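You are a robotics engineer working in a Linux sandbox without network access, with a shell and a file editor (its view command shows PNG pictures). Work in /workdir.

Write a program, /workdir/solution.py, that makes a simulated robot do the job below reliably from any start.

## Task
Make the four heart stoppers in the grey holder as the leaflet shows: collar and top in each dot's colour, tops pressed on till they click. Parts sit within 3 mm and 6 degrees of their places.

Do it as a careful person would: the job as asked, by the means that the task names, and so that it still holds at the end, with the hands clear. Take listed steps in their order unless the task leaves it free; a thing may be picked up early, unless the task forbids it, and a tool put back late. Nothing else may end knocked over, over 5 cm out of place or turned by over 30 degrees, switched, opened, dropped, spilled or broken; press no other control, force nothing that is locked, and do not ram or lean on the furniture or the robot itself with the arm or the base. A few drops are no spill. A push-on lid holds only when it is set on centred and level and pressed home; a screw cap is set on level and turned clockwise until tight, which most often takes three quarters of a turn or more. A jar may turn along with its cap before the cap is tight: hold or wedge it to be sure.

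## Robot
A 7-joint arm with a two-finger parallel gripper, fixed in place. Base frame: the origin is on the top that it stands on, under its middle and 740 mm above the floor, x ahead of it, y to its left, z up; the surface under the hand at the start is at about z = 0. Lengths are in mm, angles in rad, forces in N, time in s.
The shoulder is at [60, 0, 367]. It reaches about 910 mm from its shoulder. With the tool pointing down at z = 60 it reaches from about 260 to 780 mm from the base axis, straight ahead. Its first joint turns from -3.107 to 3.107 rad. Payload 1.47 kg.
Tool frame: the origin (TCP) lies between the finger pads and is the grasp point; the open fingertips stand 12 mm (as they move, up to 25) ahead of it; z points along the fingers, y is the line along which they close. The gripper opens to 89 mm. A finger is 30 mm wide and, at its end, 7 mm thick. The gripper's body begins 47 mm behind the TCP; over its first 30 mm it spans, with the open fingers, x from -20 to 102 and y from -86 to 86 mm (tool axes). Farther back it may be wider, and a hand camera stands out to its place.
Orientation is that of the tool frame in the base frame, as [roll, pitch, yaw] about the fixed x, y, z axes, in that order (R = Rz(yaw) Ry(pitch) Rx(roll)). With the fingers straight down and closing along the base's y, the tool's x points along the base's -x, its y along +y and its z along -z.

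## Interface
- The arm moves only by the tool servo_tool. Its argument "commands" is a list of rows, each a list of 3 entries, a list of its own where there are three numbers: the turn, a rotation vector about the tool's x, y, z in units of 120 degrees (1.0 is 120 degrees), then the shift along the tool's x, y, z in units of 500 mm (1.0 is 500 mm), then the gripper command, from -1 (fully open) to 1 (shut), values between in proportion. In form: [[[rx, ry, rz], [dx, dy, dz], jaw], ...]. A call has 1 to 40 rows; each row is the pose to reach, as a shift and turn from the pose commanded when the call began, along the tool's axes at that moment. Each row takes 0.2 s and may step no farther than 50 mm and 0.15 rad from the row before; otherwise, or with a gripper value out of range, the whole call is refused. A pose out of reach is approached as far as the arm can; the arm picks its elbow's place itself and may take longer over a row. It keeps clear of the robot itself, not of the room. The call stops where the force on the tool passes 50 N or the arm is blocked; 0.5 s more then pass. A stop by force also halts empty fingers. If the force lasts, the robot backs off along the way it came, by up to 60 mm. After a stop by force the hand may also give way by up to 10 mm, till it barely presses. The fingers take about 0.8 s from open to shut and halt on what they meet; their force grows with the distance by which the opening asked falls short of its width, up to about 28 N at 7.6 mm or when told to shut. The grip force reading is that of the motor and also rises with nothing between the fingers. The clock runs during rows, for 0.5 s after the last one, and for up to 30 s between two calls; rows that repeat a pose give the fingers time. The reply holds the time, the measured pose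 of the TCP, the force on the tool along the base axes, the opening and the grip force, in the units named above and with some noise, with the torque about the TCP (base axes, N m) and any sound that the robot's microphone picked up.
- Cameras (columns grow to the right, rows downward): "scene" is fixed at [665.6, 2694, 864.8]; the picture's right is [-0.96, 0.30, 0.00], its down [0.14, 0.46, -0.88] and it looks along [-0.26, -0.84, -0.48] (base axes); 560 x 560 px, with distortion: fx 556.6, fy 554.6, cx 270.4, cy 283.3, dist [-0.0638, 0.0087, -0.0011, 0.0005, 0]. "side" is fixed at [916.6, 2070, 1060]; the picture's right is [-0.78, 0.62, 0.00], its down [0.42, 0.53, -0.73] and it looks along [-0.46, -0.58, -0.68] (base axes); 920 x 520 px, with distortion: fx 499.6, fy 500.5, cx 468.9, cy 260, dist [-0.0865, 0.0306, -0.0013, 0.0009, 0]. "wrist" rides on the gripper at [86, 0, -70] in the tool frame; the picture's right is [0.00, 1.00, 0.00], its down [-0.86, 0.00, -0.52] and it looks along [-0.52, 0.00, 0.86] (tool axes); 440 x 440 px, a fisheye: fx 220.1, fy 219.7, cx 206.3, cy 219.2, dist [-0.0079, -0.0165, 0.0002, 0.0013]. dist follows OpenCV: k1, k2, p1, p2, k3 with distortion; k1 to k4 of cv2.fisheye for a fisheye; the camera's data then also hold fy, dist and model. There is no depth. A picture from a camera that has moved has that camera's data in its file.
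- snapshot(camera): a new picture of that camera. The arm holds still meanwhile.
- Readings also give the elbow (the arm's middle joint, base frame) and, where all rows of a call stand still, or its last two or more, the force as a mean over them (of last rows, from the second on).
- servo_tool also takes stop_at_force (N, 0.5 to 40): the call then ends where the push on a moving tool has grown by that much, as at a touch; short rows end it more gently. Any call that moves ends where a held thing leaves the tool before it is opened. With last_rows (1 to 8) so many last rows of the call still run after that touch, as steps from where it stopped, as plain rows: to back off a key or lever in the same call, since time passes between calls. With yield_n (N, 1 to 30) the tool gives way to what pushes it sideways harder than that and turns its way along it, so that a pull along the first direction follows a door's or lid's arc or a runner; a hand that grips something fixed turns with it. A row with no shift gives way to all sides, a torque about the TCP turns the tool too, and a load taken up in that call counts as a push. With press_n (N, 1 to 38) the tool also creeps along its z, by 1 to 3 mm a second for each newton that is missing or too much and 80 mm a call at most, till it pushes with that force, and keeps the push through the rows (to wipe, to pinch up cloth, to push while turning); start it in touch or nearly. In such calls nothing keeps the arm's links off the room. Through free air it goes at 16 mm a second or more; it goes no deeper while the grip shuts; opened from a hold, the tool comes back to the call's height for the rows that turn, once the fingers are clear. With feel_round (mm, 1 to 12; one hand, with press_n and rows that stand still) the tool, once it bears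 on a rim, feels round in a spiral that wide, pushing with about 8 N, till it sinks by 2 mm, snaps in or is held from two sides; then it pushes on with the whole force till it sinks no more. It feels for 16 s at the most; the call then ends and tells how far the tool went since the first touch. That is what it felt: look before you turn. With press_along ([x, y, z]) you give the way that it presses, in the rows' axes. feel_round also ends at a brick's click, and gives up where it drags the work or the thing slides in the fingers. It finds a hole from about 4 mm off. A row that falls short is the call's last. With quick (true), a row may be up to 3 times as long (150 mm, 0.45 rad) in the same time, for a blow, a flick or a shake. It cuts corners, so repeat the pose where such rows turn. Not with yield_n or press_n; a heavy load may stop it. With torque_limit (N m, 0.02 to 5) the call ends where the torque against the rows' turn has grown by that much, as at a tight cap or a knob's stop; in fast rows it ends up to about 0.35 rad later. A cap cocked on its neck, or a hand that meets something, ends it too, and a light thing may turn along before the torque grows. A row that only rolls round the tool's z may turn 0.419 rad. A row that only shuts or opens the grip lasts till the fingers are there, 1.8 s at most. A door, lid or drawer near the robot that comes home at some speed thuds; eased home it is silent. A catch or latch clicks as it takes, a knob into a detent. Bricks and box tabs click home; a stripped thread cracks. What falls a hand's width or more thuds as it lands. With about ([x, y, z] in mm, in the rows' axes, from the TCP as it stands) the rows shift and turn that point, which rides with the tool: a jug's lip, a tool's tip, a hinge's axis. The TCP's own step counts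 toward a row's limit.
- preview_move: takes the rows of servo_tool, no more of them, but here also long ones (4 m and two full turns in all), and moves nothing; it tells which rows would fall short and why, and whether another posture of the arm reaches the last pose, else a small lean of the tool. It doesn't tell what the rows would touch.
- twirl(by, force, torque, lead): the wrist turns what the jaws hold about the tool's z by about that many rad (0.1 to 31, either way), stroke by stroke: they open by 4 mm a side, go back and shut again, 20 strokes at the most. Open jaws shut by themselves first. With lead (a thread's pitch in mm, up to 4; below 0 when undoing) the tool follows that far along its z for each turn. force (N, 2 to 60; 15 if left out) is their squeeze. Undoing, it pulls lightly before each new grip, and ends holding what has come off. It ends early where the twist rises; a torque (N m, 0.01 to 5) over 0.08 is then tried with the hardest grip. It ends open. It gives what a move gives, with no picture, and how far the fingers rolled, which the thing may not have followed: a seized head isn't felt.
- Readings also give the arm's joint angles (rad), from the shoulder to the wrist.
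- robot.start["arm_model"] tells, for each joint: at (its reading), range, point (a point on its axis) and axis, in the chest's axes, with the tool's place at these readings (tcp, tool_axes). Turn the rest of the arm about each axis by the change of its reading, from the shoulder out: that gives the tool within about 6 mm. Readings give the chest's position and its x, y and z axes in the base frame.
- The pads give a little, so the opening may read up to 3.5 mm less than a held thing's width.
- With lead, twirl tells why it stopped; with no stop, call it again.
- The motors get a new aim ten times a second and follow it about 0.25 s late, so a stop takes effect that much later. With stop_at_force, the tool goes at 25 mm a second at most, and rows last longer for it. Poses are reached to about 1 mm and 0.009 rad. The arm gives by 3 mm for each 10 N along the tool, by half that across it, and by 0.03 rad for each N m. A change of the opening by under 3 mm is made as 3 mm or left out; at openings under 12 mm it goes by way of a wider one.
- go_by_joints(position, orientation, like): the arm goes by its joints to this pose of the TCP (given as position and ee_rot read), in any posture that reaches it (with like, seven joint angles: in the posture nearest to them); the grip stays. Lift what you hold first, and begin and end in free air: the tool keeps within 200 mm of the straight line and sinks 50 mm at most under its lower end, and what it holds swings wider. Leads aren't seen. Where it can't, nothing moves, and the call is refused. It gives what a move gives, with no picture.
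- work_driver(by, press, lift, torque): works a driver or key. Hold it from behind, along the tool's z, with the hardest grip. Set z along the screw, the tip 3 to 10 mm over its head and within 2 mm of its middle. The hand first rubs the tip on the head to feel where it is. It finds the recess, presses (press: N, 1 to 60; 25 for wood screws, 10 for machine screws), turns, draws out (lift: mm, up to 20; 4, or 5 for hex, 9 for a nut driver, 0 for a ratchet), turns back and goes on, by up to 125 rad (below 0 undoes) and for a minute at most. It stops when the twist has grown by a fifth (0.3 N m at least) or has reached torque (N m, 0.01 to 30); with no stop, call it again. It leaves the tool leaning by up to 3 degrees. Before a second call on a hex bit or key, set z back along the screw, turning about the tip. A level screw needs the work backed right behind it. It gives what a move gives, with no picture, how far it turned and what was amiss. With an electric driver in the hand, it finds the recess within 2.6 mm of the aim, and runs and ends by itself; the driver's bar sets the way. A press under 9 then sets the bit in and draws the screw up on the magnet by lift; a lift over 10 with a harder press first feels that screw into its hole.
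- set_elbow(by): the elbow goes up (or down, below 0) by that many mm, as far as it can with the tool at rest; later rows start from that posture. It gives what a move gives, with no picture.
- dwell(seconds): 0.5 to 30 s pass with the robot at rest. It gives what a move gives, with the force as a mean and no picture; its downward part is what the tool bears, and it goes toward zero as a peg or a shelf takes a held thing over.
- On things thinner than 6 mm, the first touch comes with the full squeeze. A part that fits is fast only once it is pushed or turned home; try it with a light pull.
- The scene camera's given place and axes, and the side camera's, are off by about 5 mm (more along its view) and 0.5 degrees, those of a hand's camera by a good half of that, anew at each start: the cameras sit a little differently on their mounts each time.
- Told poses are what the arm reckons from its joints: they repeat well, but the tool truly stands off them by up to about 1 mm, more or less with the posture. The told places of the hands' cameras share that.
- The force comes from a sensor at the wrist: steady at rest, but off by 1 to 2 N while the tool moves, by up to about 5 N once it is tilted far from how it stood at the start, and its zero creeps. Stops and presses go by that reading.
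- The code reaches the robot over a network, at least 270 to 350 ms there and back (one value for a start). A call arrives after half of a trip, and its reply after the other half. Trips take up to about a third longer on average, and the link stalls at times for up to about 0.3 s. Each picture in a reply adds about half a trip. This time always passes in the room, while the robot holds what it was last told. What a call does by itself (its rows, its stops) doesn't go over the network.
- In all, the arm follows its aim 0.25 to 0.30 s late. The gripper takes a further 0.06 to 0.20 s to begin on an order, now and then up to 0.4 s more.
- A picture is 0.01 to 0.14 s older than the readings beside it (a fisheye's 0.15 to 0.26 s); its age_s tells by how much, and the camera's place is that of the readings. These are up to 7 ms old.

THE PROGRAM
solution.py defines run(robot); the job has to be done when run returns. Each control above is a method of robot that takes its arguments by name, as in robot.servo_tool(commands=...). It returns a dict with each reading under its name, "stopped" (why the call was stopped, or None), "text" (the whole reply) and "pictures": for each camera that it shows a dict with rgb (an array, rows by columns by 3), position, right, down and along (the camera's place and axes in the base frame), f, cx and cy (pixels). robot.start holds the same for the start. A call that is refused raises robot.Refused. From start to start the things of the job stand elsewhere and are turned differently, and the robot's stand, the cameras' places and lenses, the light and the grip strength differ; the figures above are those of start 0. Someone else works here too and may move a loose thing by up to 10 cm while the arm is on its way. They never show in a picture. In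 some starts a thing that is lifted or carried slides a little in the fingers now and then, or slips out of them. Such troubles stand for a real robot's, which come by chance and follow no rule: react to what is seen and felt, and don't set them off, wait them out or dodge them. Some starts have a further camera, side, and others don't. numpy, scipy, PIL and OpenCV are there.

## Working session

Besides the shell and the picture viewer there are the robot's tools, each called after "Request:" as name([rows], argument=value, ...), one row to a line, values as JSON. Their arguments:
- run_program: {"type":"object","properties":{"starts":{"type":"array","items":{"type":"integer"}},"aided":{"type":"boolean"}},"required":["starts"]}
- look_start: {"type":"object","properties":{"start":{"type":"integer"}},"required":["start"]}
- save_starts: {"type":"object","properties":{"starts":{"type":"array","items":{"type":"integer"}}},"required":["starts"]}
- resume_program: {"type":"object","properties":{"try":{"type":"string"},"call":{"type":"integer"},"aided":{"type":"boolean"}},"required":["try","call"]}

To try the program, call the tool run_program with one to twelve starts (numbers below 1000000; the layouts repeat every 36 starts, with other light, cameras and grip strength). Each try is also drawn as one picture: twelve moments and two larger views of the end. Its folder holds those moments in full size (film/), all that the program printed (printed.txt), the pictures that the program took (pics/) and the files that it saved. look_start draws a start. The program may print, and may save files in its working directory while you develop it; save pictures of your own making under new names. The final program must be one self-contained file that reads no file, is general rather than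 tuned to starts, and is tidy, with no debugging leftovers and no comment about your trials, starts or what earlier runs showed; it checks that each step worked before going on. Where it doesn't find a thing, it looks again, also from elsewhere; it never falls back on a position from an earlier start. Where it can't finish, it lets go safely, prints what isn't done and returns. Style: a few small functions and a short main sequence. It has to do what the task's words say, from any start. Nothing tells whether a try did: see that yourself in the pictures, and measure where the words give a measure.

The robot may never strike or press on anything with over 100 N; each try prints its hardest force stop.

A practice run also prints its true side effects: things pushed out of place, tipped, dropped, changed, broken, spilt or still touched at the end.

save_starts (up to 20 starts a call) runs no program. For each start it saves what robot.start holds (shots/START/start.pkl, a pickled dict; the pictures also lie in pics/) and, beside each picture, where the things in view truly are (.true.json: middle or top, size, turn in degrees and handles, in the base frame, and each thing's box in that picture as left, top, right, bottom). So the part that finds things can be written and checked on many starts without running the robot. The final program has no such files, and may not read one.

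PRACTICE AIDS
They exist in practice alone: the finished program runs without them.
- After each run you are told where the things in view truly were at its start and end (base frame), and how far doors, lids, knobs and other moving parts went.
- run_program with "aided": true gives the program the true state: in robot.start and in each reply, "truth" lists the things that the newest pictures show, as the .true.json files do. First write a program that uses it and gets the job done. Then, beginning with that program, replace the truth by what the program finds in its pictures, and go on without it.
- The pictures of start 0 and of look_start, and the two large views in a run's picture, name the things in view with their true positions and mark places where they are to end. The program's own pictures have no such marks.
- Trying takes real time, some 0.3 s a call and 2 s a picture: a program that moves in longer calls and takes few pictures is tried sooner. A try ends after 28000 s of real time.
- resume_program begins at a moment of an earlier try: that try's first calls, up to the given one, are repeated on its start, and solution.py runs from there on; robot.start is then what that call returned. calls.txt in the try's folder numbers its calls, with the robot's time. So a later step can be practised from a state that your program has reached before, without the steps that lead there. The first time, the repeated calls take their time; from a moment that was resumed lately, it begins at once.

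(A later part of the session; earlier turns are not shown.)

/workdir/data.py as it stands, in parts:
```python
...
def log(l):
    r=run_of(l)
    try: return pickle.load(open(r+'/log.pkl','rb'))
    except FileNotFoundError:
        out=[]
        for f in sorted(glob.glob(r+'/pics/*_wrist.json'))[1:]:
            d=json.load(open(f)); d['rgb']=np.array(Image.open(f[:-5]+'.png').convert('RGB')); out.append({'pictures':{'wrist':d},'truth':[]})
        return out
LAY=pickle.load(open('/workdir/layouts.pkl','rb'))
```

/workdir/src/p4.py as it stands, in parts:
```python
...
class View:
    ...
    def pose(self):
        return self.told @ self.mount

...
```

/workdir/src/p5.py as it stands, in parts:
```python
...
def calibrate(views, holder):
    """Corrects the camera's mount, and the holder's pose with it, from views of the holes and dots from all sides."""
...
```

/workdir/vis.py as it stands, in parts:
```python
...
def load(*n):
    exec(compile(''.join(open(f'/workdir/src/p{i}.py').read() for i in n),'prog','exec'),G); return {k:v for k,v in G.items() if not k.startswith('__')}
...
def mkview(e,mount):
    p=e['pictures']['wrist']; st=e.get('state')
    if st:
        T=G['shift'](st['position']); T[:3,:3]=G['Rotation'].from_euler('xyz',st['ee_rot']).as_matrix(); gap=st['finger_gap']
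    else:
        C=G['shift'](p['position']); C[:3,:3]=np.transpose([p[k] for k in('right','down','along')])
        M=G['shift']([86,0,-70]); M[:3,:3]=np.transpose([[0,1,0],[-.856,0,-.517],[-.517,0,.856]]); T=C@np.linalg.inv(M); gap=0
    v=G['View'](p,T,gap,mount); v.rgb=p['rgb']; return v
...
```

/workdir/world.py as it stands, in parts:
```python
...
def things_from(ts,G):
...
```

```bash
cd /workdir && cat src/p4.py src/p5.py; cat vis.py t2.py data.py world.py
```

```text
# ---------------------------------------------------------------- pictures

def ramp(value, low, high):
    return np.clip((value - low) / (high - low), 0, 1).astype(np.float32)


def blur(picture, sigma):
    return cv2.GaussianBlur(picture, (0, 0), sigma)


def slopes(picture):
    return [cv2.Sobel(picture, cv2.CV_32F, *order, scale=1 / 8) for order in ((1, 0), (0, 1))]


def sample(picture, pixels):
    """A picture's values at any number of pixels, 0 outside it."""
    padded = np.resize(pixels.astype(np.float32), (len(pixels) // 1000 + 1, 1000, 2))
    return cv2.remap(picture, padded, None, cv2.INTER_LINEAR).reshape((-1,) + picture.shape[2:])[:len(pixels)]


def looks(logs):
    """How much each pixel has each look, 0 to 1, by its colour against that of the table."""
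    red, green, blue = blur(logs, 0.6).transpose(2, 0, 1)
    u, v, light = red - green, green - blue, logs.mean(2)
    plain = (abs(u - 0.07) < 0.13) & (abs(v - 0.2) < 0.2) & (light > 3.8)
    u, v, light = u - np.median(u[plain]), v - np.median(v[plain]), light - np.median(light[plain])

    def wedge(first, last):
        first, last = np.radians([first, last])
        return np.minimum(v * np.cos(first) - u * np.sin(first), u * np.sin(last) - v * np.cos(last))

    maps = {"red": ramp(wedge(-42, 55), 0.06, 0.25), "yellow": ramp(wedge(66, 150), 0.05, 0.2),
            "teal": ramp(wedge(130, 230), 0.1, 0.4), "purple": ramp(wedge(-98, -32), 0.04, 0.22),
            "wood": ramp(wedge(35, 74), 0.02, 0.06) * ramp(u, 0.5, 0.35), "grey": ramp(v + 0.3 * u, 0.15, -0.15),
            "dark": ramp(light, -0.6, -1.6) * ramp(np.hypot(u, v), 0.6, 0.3)}
    maps["any"] = np.maximum.reduce([maps[colour] for colour in COLOURS])
    maps["table"] = ramp(abs(u - 0.3 * v), 0.07, 0.04) * ramp(light, -1.2, -0.9)
    return maps


def edges(logs):
    """The strength of the edge at each pixel, as a vector at twice its angle so that both of its senses agree."""
    across, down = slopes(blur(logs, 0.6))
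    double = np.stack([(across ** 2 - down ** 2).mean(2), (2 * across * down).mean(2)], 2)
    strength = norm(double, axis=2, keepdims=True) ** 0.5 + 1e-6
    return double / strength / (strength + 0.05)


class View:
    """A picture of the hand camera, where it was taken from, and which of its pixels show the room."""

    def __init__(self, picture, tool, gap, mount):
        self.told, self.tool, self.gap, self.mount = shift(picture["position"]), tool, gap, mount
        self.told[:3, :3] = Rotation.from_matrix(np.transpose([picture[k] for k in ("right", "down", "along")])).as_matrix()
        self.focal, self.centre = np.array([picture["f"], picture["fy"]]), np.array([picture["cx"], picture["cy"]])
        self.warp = np.poly1d([*picture["dist"][::-1], 1])
        logs = np.log(picture["rgb"].astype(np.float32) + 6)
        self.maps, self.edges = looks(logs), edges(logs)
        self.maps["busy"] = norm(self.edges, axis=2)
        self.open = self.beside_hand(logs.shape[:2])

    @property
    def pose(self):
        return self.told @ self.mount

    def project(self, points):
        """Pixels of points that are given in the camera's frame."""
        off = np.hypot(points[..., 0], points[..., 1]) + 1e-6
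        angle = np.arctan2(off, points[..., 2])
        return points[..., :2] * (angle * self.warp(angle ** 2) / off)[..., None] * self.focal + self.centre

    def pixels(self, points):
        return self.project(moved(inv(self.pose), points))

    def beside_hand(self, size):
        mask = cv2.circle(np.zeros(size, np.uint8), self.centre.astype(int), int(1.08 * self.focal[0]), 1, -1)
        mask[int(self.pixels(where(self.tool @ shift(-32 * Z))[None])[0, 1]):] = 0
        for finger in np.split(finger_balls(self.gap), 2):
            pixels = self.pixels(moved(self.tool, finger[:, :3])).astype(np.int32)
            cv2.fillConvexPoly(mask, cv2.convexHull(pixels[finger[:, 3] == 0]), 0)
            for pixel in pixels[finger[:, 3] > 0]:
                cv2.circle(mask, pixel, int(self.focal[0] / 6), 0, -1)
        return cv2.erode(mask, np.ones((7, 7), np.uint8))

    def outline(self, solid, poses, creases=False):
        """The strokes of a solid that show at poses in the camera's frame: pose and stroke numbers, ends, senses."""
        eyes = inv(poses)[:, :, 3]
        first, second = eyes @ solid.sides[:, 0].T > 0, eyes @ solid.sides[:, 1].T > 0
        which, stroke = np.nonzero((first != second) | (first & solid.sharp & creases))
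        ends = moved(poses, solid.strokes.reshape(-1, 3)).reshape(len(poses), -1, 2, 3)[which, stroke]
        return which, stroke, self.project(ends), first[which, stroke] * 1.0 - second[which, stroke]

    def unhidden(self, things, target=None):
        """The pixels that are free of the hand and of the things, or of those that may stand before a target point."""
        mask = np.ones_like(self.open)
        for thing in things:
            local = inv(self.pose) @ thing.pose
            for solid in SHAPES[thing.kind]:
                if solid.look is None:
                    continue
                if target is not None:
                    spot, eye = moved(inv(thing.pose), np.array([target, where(self.pose)])) @ WAYS.T - solid.reach
                    if ((spot > 0) & (eye > 0)).any():
                        continue
                ends = self.outline(solid, local[None])[2]
                hub = self.project(moved(local, solid.points).mean(0))
                for stroke in ends[norm(ends - self.centre, axis=2).max(1) < 3 * self.focal[0]]:
                    cv2.fillConvexPoly(mask, np.vstack([stroke, hub]).round().astype(np.int32), 0)
        return (cv2.erode(mask, np.ones((3, 3), np.uint8)) * self.open).astype(np.float32)


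# ---------------------------------------------------------------- fitting shapes to pictures

def exposed(solid, others, eye):
    """Which strokes of a solid the other solids of the same thing leave in sight of an eye."""
    middles = solid.strokes.mean(1)
    rays = (eye - middles) / norm(eye - middles, axis=1, keepdims=True)
    free = np.ones(len(middles), bool)
    for other in others:
        height, rate = middles @ other.planes[:, :3].T + other.planes[:, 3], rays @ other.planes[:, :3].T + 1e-9
        enter, leave = np.where(rate < 0, -height / rate, -1).max(1), np.where(rate > 0, -height / rate, 1e9).min(1)
        free &= leave - np.maximum(enter, 0) < 1.5
    return free


class Witness:
    """What one view says of poses of a thing: the pixels of its outline that the picture bears out, and those in sight."""

    def __init__(self, view, thing, things, slack, settled):
        self.view, self.solids = view, [solid for solid in SHAPES[thing.kind] if solid.look]
        sigma = max(0.6, slack * view.focal[0] / norm(thing.middle - where(view.pose)))
        self.mask = view.unhidden([other for other in things if other is not thing], thing.middle)
        lines = blur(view.edges * self.mask[..., None], sigma) * max(1, sigma) ** 0.5
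        self.fields = {}
        for look in {solid.look for solid in self.solids}:
            shade = view.maps.get(thing.colour if look == "own" else look, 0 * self.mask)
            steps = blur(np.dstack(slopes(shade)) * self.mask[..., None], sigma) * 2.5 * np.hypot(sigma, 1)
            self.fields[look] = np.dstack([steps, lines * (2 if look == "steel" else EDGE)])
        eye = where(inv(thing.pose) @ view.pose)
        self.free = [exposed(solid, [other for other in self.solids if settled and other is not solid], eye) for solid in self.solids]

    def __call__(self, poses):
        borne, seen = np.zeros((2, len(poses)))
        for solid, free in zip(self.solids, self.free):
            which, stroke, ends, sense = self.view.outline(solid, poses, solid.look == "steel")
            middles, (x, y) = ends.mean(1), (ends[:, 1] - ends[:, 0]).T * free[stroke]
            length, field = np.hypot(x, y) + 1e-6, sample(self.fields[solid.look], middles).T
            gain = sense * (y * field[0] - x * field[1]) + ((y * y - x * x) * field[2] - 2 * x * y * field[3]) / length
            borne += np.bincount(which, gain, len(poses))
            seen += np.bincount(which, length * sample(self.mask, middles), len(poses))
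        return np.array([borne, seen])


EDGE = 0.4
DICE = np.random.default_rng(0)


def evolve(merit, crowd, spread, rounds, size=120, kept=16):
    """Breeds a crowd of parameter vectors toward high merit; gives the best few, the very best first."""
    for step in range(rounds):
        merits = np.hstack([merit(some) for some in np.array_split(crowd, len(crowd) // 500 + 1)])
        best = crowd[np.argsort(-merits)[:kept]]
        a, b, c = best[DICE.integers(len(best), size=(3, size))]
        crowd = np.vstack([best, a + (b - c) * DICE.choice([0, 0.6], (size, 1)) + DICE.normal(size=a.shape) * spread * 0.7 ** step])
    return best


def varied(thing, changes):
    """The thing's pose changed about its middle by shifts x, y, z, leans about x and y, and a turn about z."""
    rotation = turn(Z, changes[:, 5]) @ turn(changes[:, 3:] * [1, 1, 0])
    return shift(thing.middle + changes[:, :3]) @ rotation @ shift(-thing.middle) @ thing.pose


def telling(views, thing, count):
    """The views that show the place of a thing best."""
    def worth(view):
        near = moved(shift(thing.middle), grid(*[(-1, 0, 1)] * 3) * (SHAPES[thing.kind][0].high[0] + 5))
        return sample(view.open, view.pixels(near)).mean() / norm(thing.middle - where(view.pose))
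    return [view for view in sorted(views, key=worth, reverse=True)[:count] if worth(view) > 0]


def fit(thing, views, things, span, tries=200):
    """Moves a thing to where the views bear it out best, within about a span of changes; gives (borne, seen) pixels."""
    span = np.array(span, float)
    size = norm(SHAPES[thing.kind][0].high - SHAPES[thing.kind][0].low)
    crowd = np.vstack([np.zeros(6), DICE.uniform(-span, span, (tries, 6))])
    start, slack = Thing(thing.kind, thing.colour, thing.pose), min(span[:3].max() / 3, size / 12)
    spread = np.minimum(span / 2, np.repeat([slack, np.degrees(4 * slack / size)], 3))
    for stage, scale in enumerate((1, 0.4, 0.12)):
        witnesses = [Witness(view, thing, things, slack * scale, stage > 0 or span[3:].max() < 30) for view in views]

        def support(changes):
            poses = varied(start, changes)
            return sum((witness(inv(witness.view.pose) @ poses) for witness in witnesses), np.zeros((2, len(poses))))

        crowd = evolve(lambda changes: support(changes)[0], crowd, spread * scale, 3 + np.count_nonzero(span))
        thing.pose = varied(start, crowd[:1])[0]
    return support(crowd[:1])[:, 0]


TABLE = grid(range(-300, 1000, 4), range(-800, 900, 4), [0]).reshape(325, 425, 3)


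def overhead(views, things, look, height):
    """A map of the table with the mean of a look over the views, for points at a height that no known thing hides."""
    total, points = np.zeros((TABLE[..., 0].size, 2)), TABLE.reshape(-1, 3) + height * Z
    for view in views:
        mask, far = view.unhidden(things), norm(points - where(view.pose), axis=1)
        near = far < 800
        total[near] += sample(np.dstack([view.maps[look] * mask, mask]), view.pixels(points[near])) * (400 / far[near, None]) ** 2
    return (total[:, 0] / (total[:, 1] + 0.15)).reshape(TABLE.shape[:2]).astype(np.float32)


def blobs(picture, radius, allowed, count):
    """The places of the strongest blobs of about a radius in a map of the table."""
    strength = blur(picture, radius / 6) - blur(picture, radius / 2.5)
    peaks = (strength == ndimage.maximum_filter(strength, int(radius / 2) + 1)) & (strength > 0.01) & allowed
    return TABLE[peaks][np.argsort(-strength[peaks])[:count]]


# ---------------------------------------------------------------- finding things

def vote(marks, allowed):
    """The pose on the table that gathers most from marks: each a map, and the places on the thing where it counts."""
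    turns, best = turn(Z, np.arange(0, 360, 3)), (-np.inf,)
    for pose in turns:
        cells = [(picture, cell) for picture, places in marks for cell in (moved(pose, places) / 4).round().astype(int)]
        votes = np.where(allowed, sum(np.roll(picture, -cell[:2], (0, 1)) for picture, cell in cells), -np.inf)
        if votes.max() > best[0]:
            best = votes.max(), shift(TABLE.reshape(-1, 3)[votes.argmax()]) @ pose
    return best[1]


def find_holder(views, things):
    """The holder, by the row of dark holes with a coloured dot beside each."""
    dark, coloured = (overhead(views, things, look, 40) for look in ("dark", "any"))
    marks = [(np.clip(blur(picture, 1) - blur(picture, 4), 0, 0.3), places) for picture, places in ((dark, HOLES), (coloured, DOTS))]
    holder = Thing("holder", None, vote(marks, True))
    return holder, fit(holder, telling(views, holder, 3), things, (6, 6, 0, 0, 0, 3))


def find_leaflet(views, things, near):
    """The leaflet, by the straight step from table to paper along its foot and the print behind that."""
    grey, table, coloured = (overhead(views, things, look, 0) for look in ("grey", "table", "any"))
    paper = blur((grey - np.median(grey[table > 0.7])) * ramp(table, 0.4, 0.7), 1.5)
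    printed, line = np.minimum(blur(coloured, 8), 0.05), np.arange(-200, 201, 25)
    marks = [(paper, grid(line, [12], [0])), (-paper, grid(line, [-12], [0])), (printed, grid(line, [90], [0]))]
    leaflet = Thing("leaflet", None, vote(marks, norm(TABLE - near, axis=2) < 450))
    fit(leaflet, views, things, (70, 70, 0, 0, 0, 5), tries=600)
    return leaflet, fit(leaflet, views, things, (10, 10, 0, 0, 0, 2))


def calibrate(views, holder):
    """Corrects the camera's mount, and the holder's pose with it, from views of the holes and dots from all sides."""
    def mounts(changes):
        return shift(changes[..., :3]) @ turn(changes[..., 3:6])

    def poses(changes):
        return holder.pose @ shift(changes[..., 6:] * [1, 1, 0]) @ turn(Z, changes[..., 8])

    def centroid(view, look, place, radius):
        for _ in range(3):
            around = grid(*[np.arange(-radius, radius + 0.1, 0.5)] * 2, [0])
            around = place + around[norm(around, axis=1) < radius]
            pixels = view.pixels(moved(holder.pose, around))
            weights = sample(view.maps[look], pixels) + 1e-6
            place = weights @ around / weights.sum()
        whole = sample(view.open, pixels).min() > 0 and weights.mean() > 0.15
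        return view.pixels(moved(holder.pose, place[None]))[0] if whole else np.full(2, np.nan)

    seen = np.array([[centroid(view, "dark", hole, 15) for hole in HOLES] + [centroid(view, "any", dot, 12) for dot in DOTS] for view in views])

    def misses(changes):
        shown = [view.project(moved(inv(view.pose @ mounts(changes)) @ poses(changes), np.vstack([HOLES, DOTS]))) for view in views]
        return np.hstack([np.nan_to_num(shown - seen).ravel(), changes[:6] * np.repeat([0.05, 0.5], 3)])

    result = least_squares(misses, np.zeros(9), loss="soft_l1", f_scale=0.4)
    views[0].mount[:], holder.pose = views[0].mount @ mounts(result.x), poses(result.x)
    return result, seen
import pickle,sys,time,numpy as np,cv2
from PIL import Image
from data import *
from world import things_from
G={}
def load(*n):
    exec(compile(''.join(open(f'/workdir/src/p{i}.py').read() for i in n),'prog','exec'),G); return {k:v for k,v in G.items() if not k.startswith('__')}
np.set_printoptions(precision=2,suppress=True,linewidth=200)
def mkview(e,mount):
    p=e['pictures']['wrist']; st=e.get('state')
    if st:
        T=G['shift'](st['position']); T[:3,:3]=G['Rotation'].from_euler('xyz',st['ee_rot']).as_matrix(); gap=st['finger_gap']
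    else:
        C=G['shift'](p['position']); C[:3,:3]=np.transpose([p[k] for k in('right','down','along')])
        M=G['shift']([86,0,-70]); M[:3,:3]=np.transpose([[0,1,0],[-.856,0,-.517],[-.517,0,.856]]); T=C@np.linalg.inv(M); gap=0
    v=G['View'](p,T,gap,mount); v.rgb=p['rgb']; return v
def overlay(v,things,sc=1,col=(0,255,255),im=None):
    im=cv2.resize(v.rgb,None,fx=sc,fy=sc,interpolation=cv2.INTER_CUBIC) if im is None else im
    for t in things:
        for s in G['SHAPES'][t.kind]:
            if not s.look: continue
            for e in v.outline(s,(np.linalg.inv(v.pose)@t.pose)[None])[2]:
                a,b=(((e+.5)*sc-.5)*16).clip(-1e6,1e6).astype(int); cv2.line(im,tuple(a),tuple(b),col,1,cv2.LINE_AA,4)
    return im
def crop(v,t,things=None,size=110,out=220):
    c=v.pixels(t.middle[None])[0]; w=size*v.focal[0]/np.linalg.norm(t.middle-v.pose[:3,3]); sc=max(1,int(round(out/w)))
    im=overlay(v,[t] if things is None else things,sc); return cv2.resize(cv2.getRectSubPix(im,(int(w*sc),int(w*sc)),tuple(map(float,(c+.5)*sc))),(out,out))
def tile(ims,cols,path='/workdir/v/m.png'):
    ims=[np.dstack([(np.clip(i,0,1)*255).astype(np.uint8)]*3) if i.ndim==2 else i for i in ims]
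    while len(ims)%cols: ims.append(ims[0]*0)
    Image.fromarray(np.vstack([np.hstack(ims[i:i+cols]) for i in range(0,len(ims),cols)])).save(path)
def label(im,s): im=np.ascontiguousarray(im); cv2.putText(im,s,(2,12),0,.4,(255,255,255),1,cv2.LINE_AA); return im
from vis import *
globals().update(load(1,2,3,4,5))
def err(t,th):
    c=[o for o in th if o.kind==t.kind and o.colour==t.colour]
    if not c: return f'no truth {where(t.pose).round()} {bearing(t.pose[:3,0]):.0f}'
    o=min(c,key=lambda o:norm(o.middle-t.middle)); return f'{(t.middle-o.middle).round(1)} {(bearing(t.pose[:3,0])-bearing(o.pose[:3,0])+180)%360-180:.1f}'
out={}
for l in map(int,sys.argv[1:]):
    t0=time.time(); mount=np.eye(4); V=[mkview(e,mount) for e in log(l)]; th=things_from(LAY[l],G); things=[Thing('stand',None,np.eye(4))]
    H,q=find_holder(V[:10],things); things.append(H); s=f'{l} f{V[0].focal[0]:.0f} holder {err(H,th)} {q[0]/q[1]:.2f} t{time.time()-t0:.0f}'
    if len(V)>13:
        r,seen=calibrate(V[10:14],H); s+=f' | cal {r.x[:6].round(2)} n{np.isfinite(seen[...,0]).sum()} rms {np.sqrt((r.fun[:-6]**2).mean()):.2f} {err(H,th)}'
    Lf,q=find_leaflet(V[:10],things,H.middle); s+=f' | leaf {err(Lf,th)} {q[0]/q[1]:.2f} t{time.time()-t0:.0f}'
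    print(s,flush=True); pickle.dump((mount,H.pose,Lf.pose),open(f'v/cal{l}.pkl','wb'))
import glob,pickle,json,numpy as np
from PIL import Image
def run_of(l): return glob.glob(f'/workdir/runs/01[1-4]_start{72+l}')[0]
def log(l):
    r=run_of(l)
    try: return pickle.load(open(r+'/log.pkl','rb'))
    except FileNotFoundError:
        out=[]
        for f in sorted(glob.glob(r+'/pics/*_wrist.json'))[1:]:
            d=json.load(open(f)); d['rgb']=np.array(Image.open(f[:-5]+'.png').convert('RGB')); out.append({'pictures':{'wrist':d},'truth':[]})
        return out
LAY=pickle.load(open('/workdir/layouts.pkl','rb'))
# dev: truth -> Things
import numpy as np
KIND={'steel stopper':'stopper','stopper holder':'holder','drilled block':'block','peg board':'board','stopper leaflet':'leaflet'}
def things_from(ts,G):
    Thing,shift,turn,X,Y,Z=[G[k] for k in 'Thing shift turn X Y Z'.split()]
    out=[]
    for t in ts:
        n=t['name']; kind=KIND.get(n) or ('collar' if 'collar' in n else 'top' if 'heart' in n else None)
        if not kind: continue
        col=n.split()[0] if kind in('collar','top') else None
        P=shift(t['centre'])@turn(Z,t['yaw'])
        if kind=='leaflet': P=P@shift([0,-96,0]); P[2,3]=0
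        elif kind in('holder','block','board'): P[2,3]=0
        else: P=P@turn(X,t['tilt'])@shift([0,0,-{'stopper':36,'collar':6,'top':24.5}[kind]])
        out.append(Thing(kind,col,P))
    return out
```

```bash
cd /workdir && cat t3.py; cat exp_base.py e3.py e4.py; cat tplan.py; ls runs | head -30; ls runs/011_start72; cat shots/0/pics/000_wrist.true.json | head -60
```

```text
from vis import *
globals().update(load(1,2,3,4,5))
ims=[]
for l in (0,8,31,12,33):
    V=[mkview(e,np.eye(4)) for e in log(l)[:10]]; things=[Thing('stand',None,np.eye(4))]+[t for t in things_from(LAY[l],G) if t.kind=='holder']
    ims+=[overhead(V,things,'grey',0),overhead(V,things,'busy',100)*3,overhead(V,things,'any',100)*2,overhead(V,things,'table',0)]
tile([cv2.resize(i,None,fx=1,fy=.85) for i in ims],4)
import numpy as np, pickle
from scipy.spatial.transform import Rotation as Rot
np.set_printoptions(precision=2,suppress=True,linewidth=200)
def rz(a): return Rot.from_euler('z',a,degrees=True).as_matrix()
def ry(a): return Rot.from_euler('y',a,degrees=True).as_matrix()
def down(yaw,tilt=0):
    # tilt>0: fingers point toward tool +x (camera side goes up)
    return rz(yaw)@np.diag([-1.,1,-1])@ry(tilt)
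class A:
    quiet=False
    def __init__(s,robot):
        s.r=robot; s.last=robot.start; s.jaw=-1; s.truth=robot.start.get('truth'); s.log=[]
    @property
    def p(s): return np.array(s.last['position'],float)
    @property
    def R(s): return Rot.from_euler('xyz',s.last['ee_rot']).as_matrix()
    def say(s,tag):
        l=s.last
        extra=[x for x in l['text'].split('\n') if not x.startswith(('clock','position','ee_rot','force','wrist_t','finger_gap','grasp_f','joint','elbow','chest','mean force','truth'))]
        print(tag,l['clock'],s.p,np.degrees(l['ee_rot']).round(1),'F',l['force'],'T',l['wrist_torque'],'gap',l['finger_gap'],l['grasp_force'],'q',np.round(l['joint angles'],2),[e[:90] for e in extra])
    def go(s,p=None,R=None,gap=None,step=45,tag='go',hold=1,**kw):
        p=s.p if p is None else np.array(p,float); R=s.R if R is None else R
        if gap is not None: s.jaw=1-2*gap/89
        d=s.R.T@(p-s.p); w=Rot.from_matrix(s.R.T@R).as_rotvec()
        n=int(max(np.linalg.norm(d)/step,np.linalg.norm(w)/0.14))+1
        rows=[[list(w*k/n/np.radians(120)),list(d*k/n/500),s.jaw] for k in list(range(1,n+1))+[n]*hold]
        s.last=s.r.servo_tool(commands=rows,**kw); s.say(tag)
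    def grip(s,gap):
        s.jaw=1-2*gap/89
        s.last=s.r.servo_tool(commands=[[[0,0,0],[0,0,0],s.jaw]]*3); s.say('grip')
    def snap(s):
        r=s.r.snapshot(camera='wrist'); r['state']={k:v for k,v in s.last.items() if k!='pictures'}; s.log.append(r); s.truth=r.get('truth'); s.quiet or print('snap',len(s.log)-1)
    def show(s,*keys):
        for t in s.truth:
            if any(k in t['name'] for k in keys): print('   ',t['name'],t['centre'],t['yaw'],t['tilt'])
    def save(s): pickle.dump(s.log,open('log.pkl','wb'))
def run(robot):
    a=A(robot); a.quiet=True; a.say=lambda t:None
    az=np.degrees(np.arctan2(a.p[1],a.p[0]-60))
    A_=list(np.arange(-112.5,113,25)); 
    if az>0: A_=A_[::-1]
    K=Kin(robot.start); sg=1 if az<0 else -1; a.grip(0)
    def gj(p,R):
        q,ok=K.inverse(frame(R,p)[None])
        try: a.last=a.r.go_by_joints(position=list(map(float,p)),orientation=list(Rot.from_matrix(R).as_euler('xyz')),like=list(q[0]))
        except robot.Refused: print('refused',p); return
        if a.last['stopped']: print(a.last['stopped'])
    def to(z,r=360,h=330,sg=sg): gj(np.array([60,0,0])+rz(z)@[r,0,h],down(z+sg*90))
    to(az)
    for z in A_:
        to(z); a.snap()
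    T={t['name']:t for l in a.log for t in l['truth']}
    L=T['stopper leaflet']; H=T['stopper holder']; n=rz(L['yaw'])@[0,-1,0]; h=np.array(H['centre'])
    hz=np.degrees(np.arctan2(h[1],h[0]-60)); to(hz)
    for k in (-135,-45,45,135):
        R=down(hz+180+k); gj(h*[1,1,0]+[0,0,150]-R[:,0]*30,R); a.snap()
    to(hz,sg=-sg)
    for z in hz+np.arange(-60,61,20):
        v=(np.array([60,0,0])+rz(z)@[600,0,0]-L['centre'])@n-96
        if 100<v<520: to(z,600,250,-sg); a.snap()
    a.save()
class B(A):
    @property
    def p(s): return s.cp
    @property
    def R(s): return s.cR
    def sync(s): s.cp=np.array(s.last['position'],float); s.cR=Rot.from_euler('xyz',s.last['ee_rot']).as_matrix()
    def say(s,tag):
        l=s.last
        if tag in('go','gj','grip'): return
        extra=[x for x in l['text'].split('\n') if not x.startswith(('clock','position','ee_rot','force','wrist_t','finger_gap','grasp_f','joint','elbow','chest','mean force','truth'))]
        print(tag,l['clock'],l['position'],'F',l['force'],'gap',l['finger_gap'],[e[:200] for e in extra])
    def mv(s,p=None,R=None,**kw):
        s.go(p,R,**kw)
        if s.last['stopped'] or 'press_n' in kw or 'yield_n' in kw: s.sync()
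        else:
            if p is not None: s.cp=np.array(p,float)
            if R is not None: s.cR=R
    def gj(s,p,R):
        K=Kin(s.r.start); q,ok=K.inverse(frame(R,p)[None])
        s.last=s.r.go_by_joints(position=list(map(float,p)),orientation=list(Rot.from_matrix(R).as_euler('xyz')),like=list(q[0])); s.cp=np.array(p,float); s.cR=R
def run(robot):
    a=B(robot); a.quiet=True; a.sync()
    try:
        a.grip(0); RH=rz(-127); H=np.array([382,117,0.]); n=RH@[0,-1,0]; e=H+RH@[60,-36,0]
        R=down(-127); a.gj(e+n*45+[0,0,150],R)
        for d in (6,14,22,30,37):
            z=40-d+24.1
            a.mv(e+n*32+[0,0,z]); a.mv(e+n*2+[0,0,z],step=1,stop_at_force=1.5)
            print('depth',d,'offset',round((np.array(a.last['position'])-e)@n,1),a.last['position'][2]-z); a.mv(e+n*32+[0,0,z])
        a.mv(a.p+[0,0,130]); a.snap(); a.show('holder')
        R=down(180); a.gj([328,300,160],R); a.grip(46); a.mv([328,300,60]); a.grip(0); a.mv([328,300,160])
        h=H+RH@[-30,6,0]; a.gj(h+[0,0,160],R); a.mv(h+[0,0,100]); a.mv(h+[0,0,60],step=3,stop_at_force=3,tag='stopper off3'); a.snap(); a.show('steel','holder'); a.grip(44); a.mv(a.p+[0,0,80]); a.snap(); a.show('steel','holder')
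        a.gj([408,428,140],R); a.grip(50); a.mv([408,428,26]); a.grip(0); a.mv([408,428,160]); a.gj(h+[0,0,160],R)
        for off in ([0,1,0],[0,2,0],[0,3,0],[0,4,0],[2,0,0],[3,0,0]):
            a.mv(h+off+[0,0,108]); a.mv(h+off+[0,0,74],step=2,stop_at_force=5,tag=f'collar{off}'); a.snap(); a.show('yellow c'); print([ (t['centre'],t['tilt']) for t in a.truth if 'steel' in t['name'] and t['centre'][2]>38]); a.mv(a.p*[1,1,0]+[0,0,110])
        for off in ([0,3,0],[3,0,0]):
            a.mv(h+off+[0,0,108]); a.mv(h+off+[0,0,79],step=1,yield_n=1.5,stop_at_force=10,tag=f'yield{off}'); a.snap(); a.show('yellow c'); a.mv(a.p*[1,1,0]+[0,0,110],R)
        for off in ([0,4,0],):
            a.mv(h+off+[0,0,106]); a.mv(press_n=8,feel_round=5,hold=3,tag=f'feel{off}'); a.snap(); a.show('yellow c','holder')
        a.grip(48); a.mv(a.p+[0,0,70],R); a.snap(); a.show('yellow c','holder')
    except Exception as e:
        import traceback; traceback.print_exc()
    a.save()
import pickle,sys,time,numpy as np
from data import LAY
from world import things_from
G={}
exec(''.join(open(f'src/p{i}.py').read() for i in (1,2,3)),G); globals().update({k:v for k,v in G.items() if not k.startswith('__')})
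start=pickle.load(open('shots/0/start.pkl','rb'))
class FakeArm: model=Kinematics(start); joints=np.array([0.5,0,0,2.2,0,.8,0])
arm=FakeArm()
def spots(things):
    P=grid(range(-100,700,40),range(-600,600,40),[0]); r=norm(P-SHOULDER,axis=1); P=P[(r>300)&(r<600)]
    H=[t for t in things if t.kind=='holder'][0]
    gap=clearance(np.c_[P+5*Z,0*P[:,0]][:,None],things,120); P=P[gap>75]
    d=norm(P-H.middle,axis=1); return P[np.argsort(d)[:8]]
def show(tag,part,g,goals,gc,things):
    if g is None: print('   ',tag,'NONE',part.middle.round()); return None
    c,k,q=choose_goal(arm,g.hold,g.width,goals,gc,[t for t in things if t is not part])
    if g.cost>(6.5 if 'stand' in tag else 4) or '-v' in sys.argv: print('   ',tag,part.middle.round(),f'cost {g.cost:.1f} place {c:.1f} w{g.width}/{g.opening} tilt {lean(part.pose@g.hold@DOWN):.0f}/{lean(goals[k]@g.hold@DOWN):.0f}',g.joints.round(1),q.round(1))
    return k
for l in map(int,[a for a in sys.argv[1:] if a!='-v'] or range(36)):
    t0=time.time(); ts=list(LAY[l])
    if l==0: ts.append(dict(name='stopper leaflet',centre=[799,56,133],yaw=-134,tilt=0))
    if l in(8,31): ts.append(dict(name='stopper leaflet',centre=[450,682 if l==31 else 582,133],yaw=0,tilt=0))
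    things=things_from(ts,G)+[Thing('stand',None,np.eye(4))]; H=[t for t in things if t.kind=='holder'][0]
    B=([t for t in things if t.kind=='block']+[H])[0]
    print('layout',l)
    for t in things:
        if t.kind=='stopper' and not t.upright:
            c=where(t.pose@shift(36*Z)); t.pose=shift(c)@turn(Z,bearing(c-B.middle))@turn(Y,77)@shift(-36*Z)
    def seat(kind,i): return H.pose@shift(HOLES[i]*[1,1,0]+SEAT_HEIGHT[kind]*Z)
    free=[0,1,2,3]
    for p in [t for t in things if t.kind=='stopper']:
        goals=np.vstack([shift(12*Z)@seat('stopper',i)@SPINS for i in free]); gc=np.zeros(len(goals))
        k=show('stopper',p,choose_grip(arm,p,goals,gc,things),goals,gc,things)
        p.pose=seat('stopper',free.pop(0 if k is None else k//24))
    for p in [t for t in things if t.kind=='top']:
        S=spots(things); goals=(shift(S)[:,None]@SPINS[::2]).reshape(-1,4,4); gc=np.zeros(len(goals))
        g2=goals[::3]@shift(10*Z)@turn(X,93*(np.sign(p.pose[2,1]) or 1))@shift(-24.5*Z); n=len(goals)
        allg=np.vstack([goals,g2]); gc=np.r_[gc,np.full(len(g2),4)]
        k=show('stand '+p.colour,p,choose_grip(arm,p,allg,gc,things),allg,gc,things)
        if k and k>=n: print('      relay',p.colour); k=0
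        p.pose=goals[k or 0]
    for kind in('collar','top'):
        for i,c in enumerate(COLOURS):
            p=[t for t in things if t.kind==kind and t.colour==c][0]
            goals=seat(kind,i)@(SPINS if kind=='collar' else FLIPS); gc=np.zeros(len(goals))
            show(kind+' '+c,p,choose_grip(arm,p,goals,gc,things),goals,gc,things); p.pose=goals[0]
    print('   time',round(time.time()-t0))
003_start13
004_start13
005_start12
006_start12
007_start12
008_start6
008_start7
011_start73
011_start77
011_start79
012_start72
012_start74
012_start75
012_start76
012_start78
012_start80
012_start81
012_start82
012_start83
012_start84
012_start85
013_start86
013_start87
013_start88
013_start89
013_start90
013_start91
013_start92
013_start93
013_start94
{"time_s": 0.0, "things": [{"name": "stopper holder", "centre": [530.0, 169.0, 20.0], "size": [252.0, 74.0, 40.0], "yaw": -132.0, "tilt": 0, "foot_top_z": [0.0, 40.0], "box": [79, 213, 198, 306]}, {"name": "steel stopper", "centre": [394.0, 166.0, 36.0], "size": [26.0, 26.0, 72.0], "yaw": -174.0, "tilt": 0, "foot_top_z": [0.0, 72.0], "box": [113, 199, 131, 223]}, {"name": "red collar", "centre": [483.0, 356.0, 6.0], "size": [30.0, 30.0, 12.0], "yaw": -20.0, "tilt": 0, "foot_top_z": [0.0, 12.0], "box": [225, 234, 242, 251]}, {"name": "steel stopper", "centre": [453.0, 255.0, 36.0], "size": [26.0, 26.0, 72.0], "yaw": 89.0, "tilt": 0, "foot_top_z": [0.0, 72.0], "box": [170, 227, 185, 253]}, {"name": "yellow collar", "centre": [714.0, 167.0, 6.0], "size": [30.0, 30.0, 12.0], "yaw": 172.0, "tilt": 0, "foot_top_z": [0.0, 12.0], "box": [149, 305, 161, 315]}, {"name": "steel stopper", "centre": [633.0, 80.0, 36.0], "size": [26.0, 26.0, 72.0], "yaw": 64.0, "tilt": 0, "foot_top_z": [0.0, 72.0]}, {"name": "teal collar", "centre": [651.0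, 151.0, 6.0], "size": [30.0, 30.0, 12.0], "yaw": -33.0, "tilt": 0, "foot_top_z": [0.0, 12.0], "box": [137, 289, 151, 302]}, {"name": "steel stopper", "centre": [653.0, 358.0, 36.0], "size": [26.0, 26.0, 72.0], "yaw": -47.0, "tilt": 0, "foot_top_z": [0.0, 72.0], "box": [223, 295, 235, 321]}, {"name": "purple collar", "centre": [602.0, 441.0, 6.0], "size": [30.0, 30.0, 12.0], "yaw": 143.0, "tilt": 0, "foot_top_z": [0.0, 12.0], "box": [259, 276, 273, 289]}, {"name": "red heart top", "centre": [557.0, 80.0, 10.0], "size": [48.0, 22.0, 49.0], "yaw": 45.0, "tilt": 93, "foot_top_z": [-2.0, 23.0], "box": [95, 261, 106, 274]}, {"name": "yellow heart top", "centre": [403.0, -142.0, 10.0], "size": [48.0, 22.0, 49.0], "yaw": 172.0, "tilt": 93, "foot_top_z": [-2.0, 23.0], "box": [8, 199, 27, 222]}, {"name": "teal heart top", "centre": [515.0, 30.0, 10.0], "size": [48.0, 22.0, 49.0], "yaw": -69.0, "tilt": 93, "foot_top_z": [-2.0, 23.0], "box": [71, 240, 94, 265]}, {"name": "purple heart top", "centre": [303.0, -127.0, 10.0], "size": [48.0, 22.0, 49.0], "yaw": 7.0, "tilt": 93, "foot_top_z": [-2.0, 23.0], "box": [-3, 157, 19, 185]}, {"name": "peg board", "centre": [377.0, -2.0, 14.0], "size": [128.0, 140.0, 27.0], "yaw": -135.0, "tilt": 0, "foot_top_z": [0.0, 27.0], "box": [24, 142, 96, 239]}]}ls: cannot access 'runs/011_start72': No such file or directory
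```

View /workdir/start0/pics/000_wrist.png

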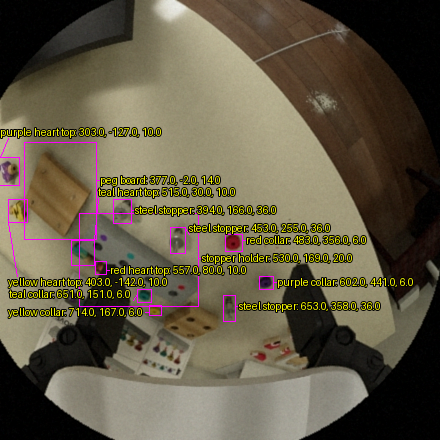

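View /workdir/v/lay0.png

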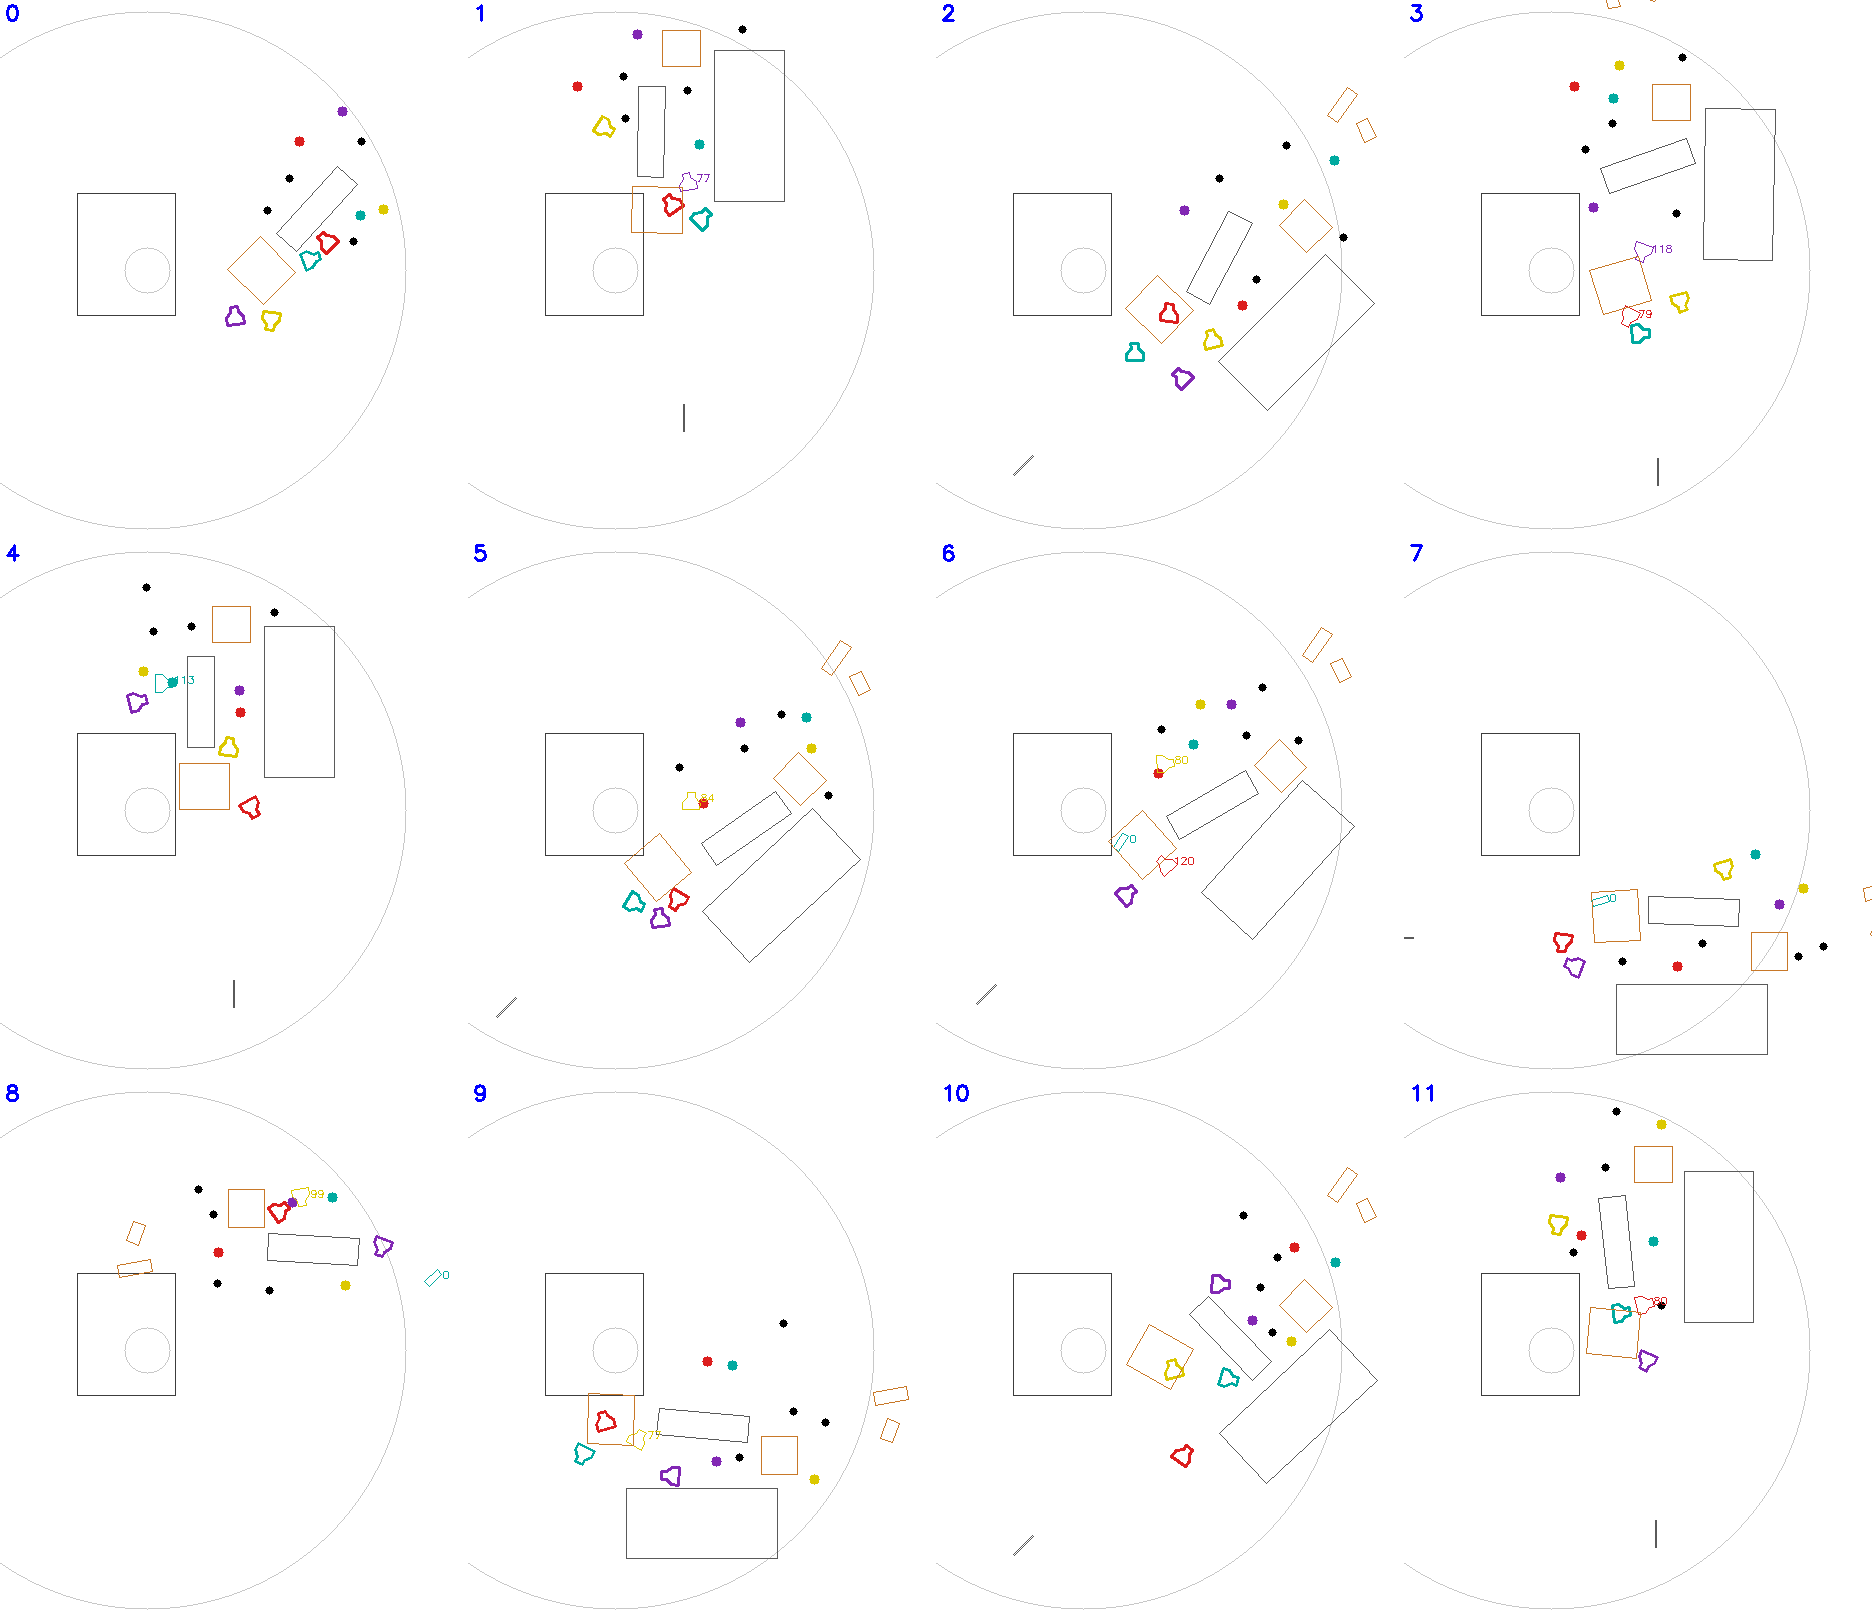

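```bash
cd /workdir && export OMP_NUM_THREADS=1 OPENBLAS_NUM_THREADS=1 && cat > t4.py <<'E'
from vis import *
globals().update(load(1,2,3,4,5))
D={}
for l in range(36):
    if l in (0,8,31): continue
    mount=np.eye(4); V=[mkview(e,mount) for e in log(l)[10:14]]; th=things_from(LAY[l],G); H=[t for t in th if t.kind=='holder'][0]; P0=H.pose.copy()
    r,seen=calibrate(V,H)
    D[l]=dict(seen=seen,told=[v.told for v in V],focal=V[0].focal,centre=V[0].centre,warp=V[0].warp,P0=P0,x=r.x,res=r.fun[:-6].reshape(4,8,2))
    print(l,V[0].focal,V[0].warp.c,r.x,np.sqrt((r.fun[:-6]**2).mean()).round(2),flush=True)
pickle.dump(D,open('v/seen.pkl','wb'))
print(np.mean([d['res'] for d in D.values()],0).transpose(2,0,1))
E
python t4.py
```

```text
1 [220.1 219.7] [ 0.    0.   -0.02 -0.01  1.  ] [ 0.06 -0.7   4.16  0.2  -0.29 -0.15  0.65 -1.01  0.43] 0.47
2 [220.1 219.7] [ 0.    0.   -0.02 -0.01  1.  ] [ 3.39 -0.84 10.71  0.12 -0.19 -0.14 -0.79 -0.18  0.12] 0.27
3 [220.1 219.7] [ 0.    0.   -0.02 -0.01  1.  ] [-1.78 -0.96  5.18  0.48  0.11  0.07 -0.48 -0.93 -0.4 ] 0.41
4 [220.1 219.7] [ 0.    0.   -0.02 -0.01  1.  ] [-1.14  0.65  1.71 -0.16 -0.04 -0.06  0.2  -0.66 -0.14] 0.27
5 [220.1 219.7] [ 0.    0.   -0.02 -0.01  1.  ] [ 2.11  1.96  7.28  0.35  0.26  0.16 -0.09 -0.32  0.5 ] 0.4
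6 [220.1 219.7] [ 0.    0.   -0.02 -0.01  1.  ] [ 0.65 -3.13 -2.72  0.29  0.14  0.07  0.21 -0.44  0.28] 0.17
7 [220.1 219.7] [ 0.    0.   -0.02 -0.01  1.  ] [ 1.97  0.21 10.05  0.14  0.06 -0.07 -0.29  0.25  0.11] 0.24
9 [220.1 219.7] [ 0.    0.   -0.02 -0.01  1.  ] [ 0.04  0.68  4.9  -0.04 -0.05 -0.04 -0.24 -0.51 -0.05] 0.18
10 [220.1 219.7] [ 0.    0.   -0.02 -0.01  1.  ] [-0.32 -0.98  9.29  0.06  0.09  0.04  0.06 -1.18 -0.27] 0.45
11 [220.1 219.7] [ 0.    0.   -0.02 -0.01  1.  ] [ 1.99  0.12  1.52  0.02 -0.04 -0.05 -0.11 -1.01 -0.08] 0.2
12 [220.1 219.7] [ 0.    0.   -0.02 -0.01  1.  ] [ 0.83  0.91  6.94 -0.11  0.24  0.13  0.73 -0.13 -0.33] 0.4
13 [220.1 219.7] [ 0.    0.   -0.02 -0.01  1.  ] [ 1.79  0.57  1.55  0.18  0.14  0.02 -0.57 -0.43  0.42] 0.52
14 [220.1 219.7] [ 0.    0.   -0.02 -0.01  1.  ] [ 1.51 -3.   -1.11 -0.    0.15  0.07  0.79  0.21 -0.04] 0.14
15 [220.1 219.7] [ 0.    0.   -0.02 -0.01  1.  ] [-0.59  0.22  1.82  0.13  0.04 -0.04  0.63 -0.07 -0.05] 0.28
16 [220.1 219.7] [ 0.    0.   -0.02 -0.01  1.  ] [-1.51 -0.63  7.38  0.05  0.1   0.09 -0.04 -0.14  0.13] 0.21
17 [220.1 219.7] [ 0.    0.   -0.02 -0.01  1.  ] [ 2.87  0.1   6.03  0.19  0.15  0.13  1.08 -0.45 -0.23] 0.3
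18 [220.1 219.7] [ 0.    0.   -0.02 -0.01  1.  ] [-0.84 -0.15  1.07 -0.26  0.02  0.02 -0.18 -0.53 -0.38] 0.36
19 [220.1 219.7] [ 0.    0.   -0.02 -0.01  1.  ] [-0.38  0.49  3.11  0.27  0.05  0.04  0.58 -1.14 -0.08] 0.4
20 [220.1 219.7] [ 0.    0.   -0.02 -0.01  1.  ] [-0.95  1.2   4.95 -0.09  0.1   0.13  0.88 -1.94 -0.17] 0.33
21 [220.1 219.7] [ 0.    0.   -0.02 -0.01  1.  ] [ 0.53 -4.16  5.34 -0.11 -0.08 -0.03  1.23 -1.01 -0.72] 0.32
22 [220.1 219.7] [ 0.    0.   -0.02 -0.01  1.  ] [ 0.17 -1.19 -0.89  0.09  0.18  0.08 -0.3   0.44 -0.5 ] 0.26
23 [220.1 219.7] [ 0.    0.   -0.02 -0.01  1.  ] [-1.36  0.16  9.42  0.29  0.2   0.08 -0.36 -0.86 -0.07] 0.48
24 [220.1 219.7] [ 0.    0.   -0.02 -0.01  1.  ] [ 3.15 -3.76  6.41 -0.13  0.2   0.09 -0.3  -0.27 -0.02] 0.32
25 [220.1 219.7] [ 0.    0.   -0.02 -0.01  1.  ] [ 1.71 -0.53 -2.5  -0.21 -0.03 -0.02 -1.69  0.16 -0.46] 0.21
26 [220.1 219.7] [ 0.    0.   -0.02 -0.01  1.  ] [ 0.11 -2.72  2.5   0.05  0.17  0.12  0.22  0.78  0.65] 0.25
27 [220.1 219.7] [ 0.    0.   -0.02 -0.01  1.  ] [-0.62 -0.42  6.08 -0.26  0.07  0.01  0.01 -0.74  0.02] 0.27
28 [220.1 219.7] [ 0.    0.   -0.02 -0.01  1.  ] [ 1.47 -1.36  7.57  0.17  0.08  0.03 -1.07 -0.89  0.46] 0.37
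29 [220.1 219.7] [ 0.    0.   -0.02 -0.01  1.  ] [-0.78 -2.41  0.77 -0.23  0.25  0.18 -0.36  0.24 -0.87] 0.21
30 [220.1 219.7] [ 0.    0.   -0.02 -0.01  1.  ] [ 1.13 -1.96  0.1  -0.05  0.11  0.04  0.24  0.03  0.36] 0.28
32 [220.1 219.7] [ 0.    0.   -0.02 -0.01  1.  ] [-2.03  0.07  7.47 -0.04  0.07  0.09 -0.07 -0.74  0.29] 0.24
33 [220.1 219.7] [ 0.    0.   -0.02 -0.01  1.  ] [ 1.03 -2.1   4.56 -0.09 -0.23 -0.03 -0.   -0.05 -0.01] 0.25
34 [220.1 219.7] [ 0.    0.   -0.02 -0.01  1.  ] [-0.46  2.07 -1.53  0.11 -0.01  0.    1.16 -0.47 -0.19] 0.18
35 [220.1 219.7] [ 0.    0.   -0.02 -0.01  1.  ] [-0.36  0.69  6.34  0.6  -0.17 -0.1  -0.18 -1.03 -0.26] 0.23
[[[-0.18 -0.09 -0.04 -0.11 -0.    0.17  0.13  0.01]
  [-0.27 -0.07 -0.04 -0.07  0.19  0.12  0.02 -0.17]
  [ 0.43  0.05  0.15  0.09 -0.15 -0.1  -0.06 -0.  ]
  [-0.    0.17  0.02  0.03 -0.26 -0.13 -0.02  0.13]]

 [[ 0.08  0.24  0.13  0.   -0.08 -0.23 -0.18 -0.03]
  [-0.15  0.16  0.12 -0.01  0.   -0.06 -0.03 -0.03]
  [-0.3   0.07  0.19  0.03  0.08 -0.07 -0.13 -0.08]
  [ 0.57  0.52  0.39  0.26 -0.2  -0.25 -0.24 -0.23]]]
```

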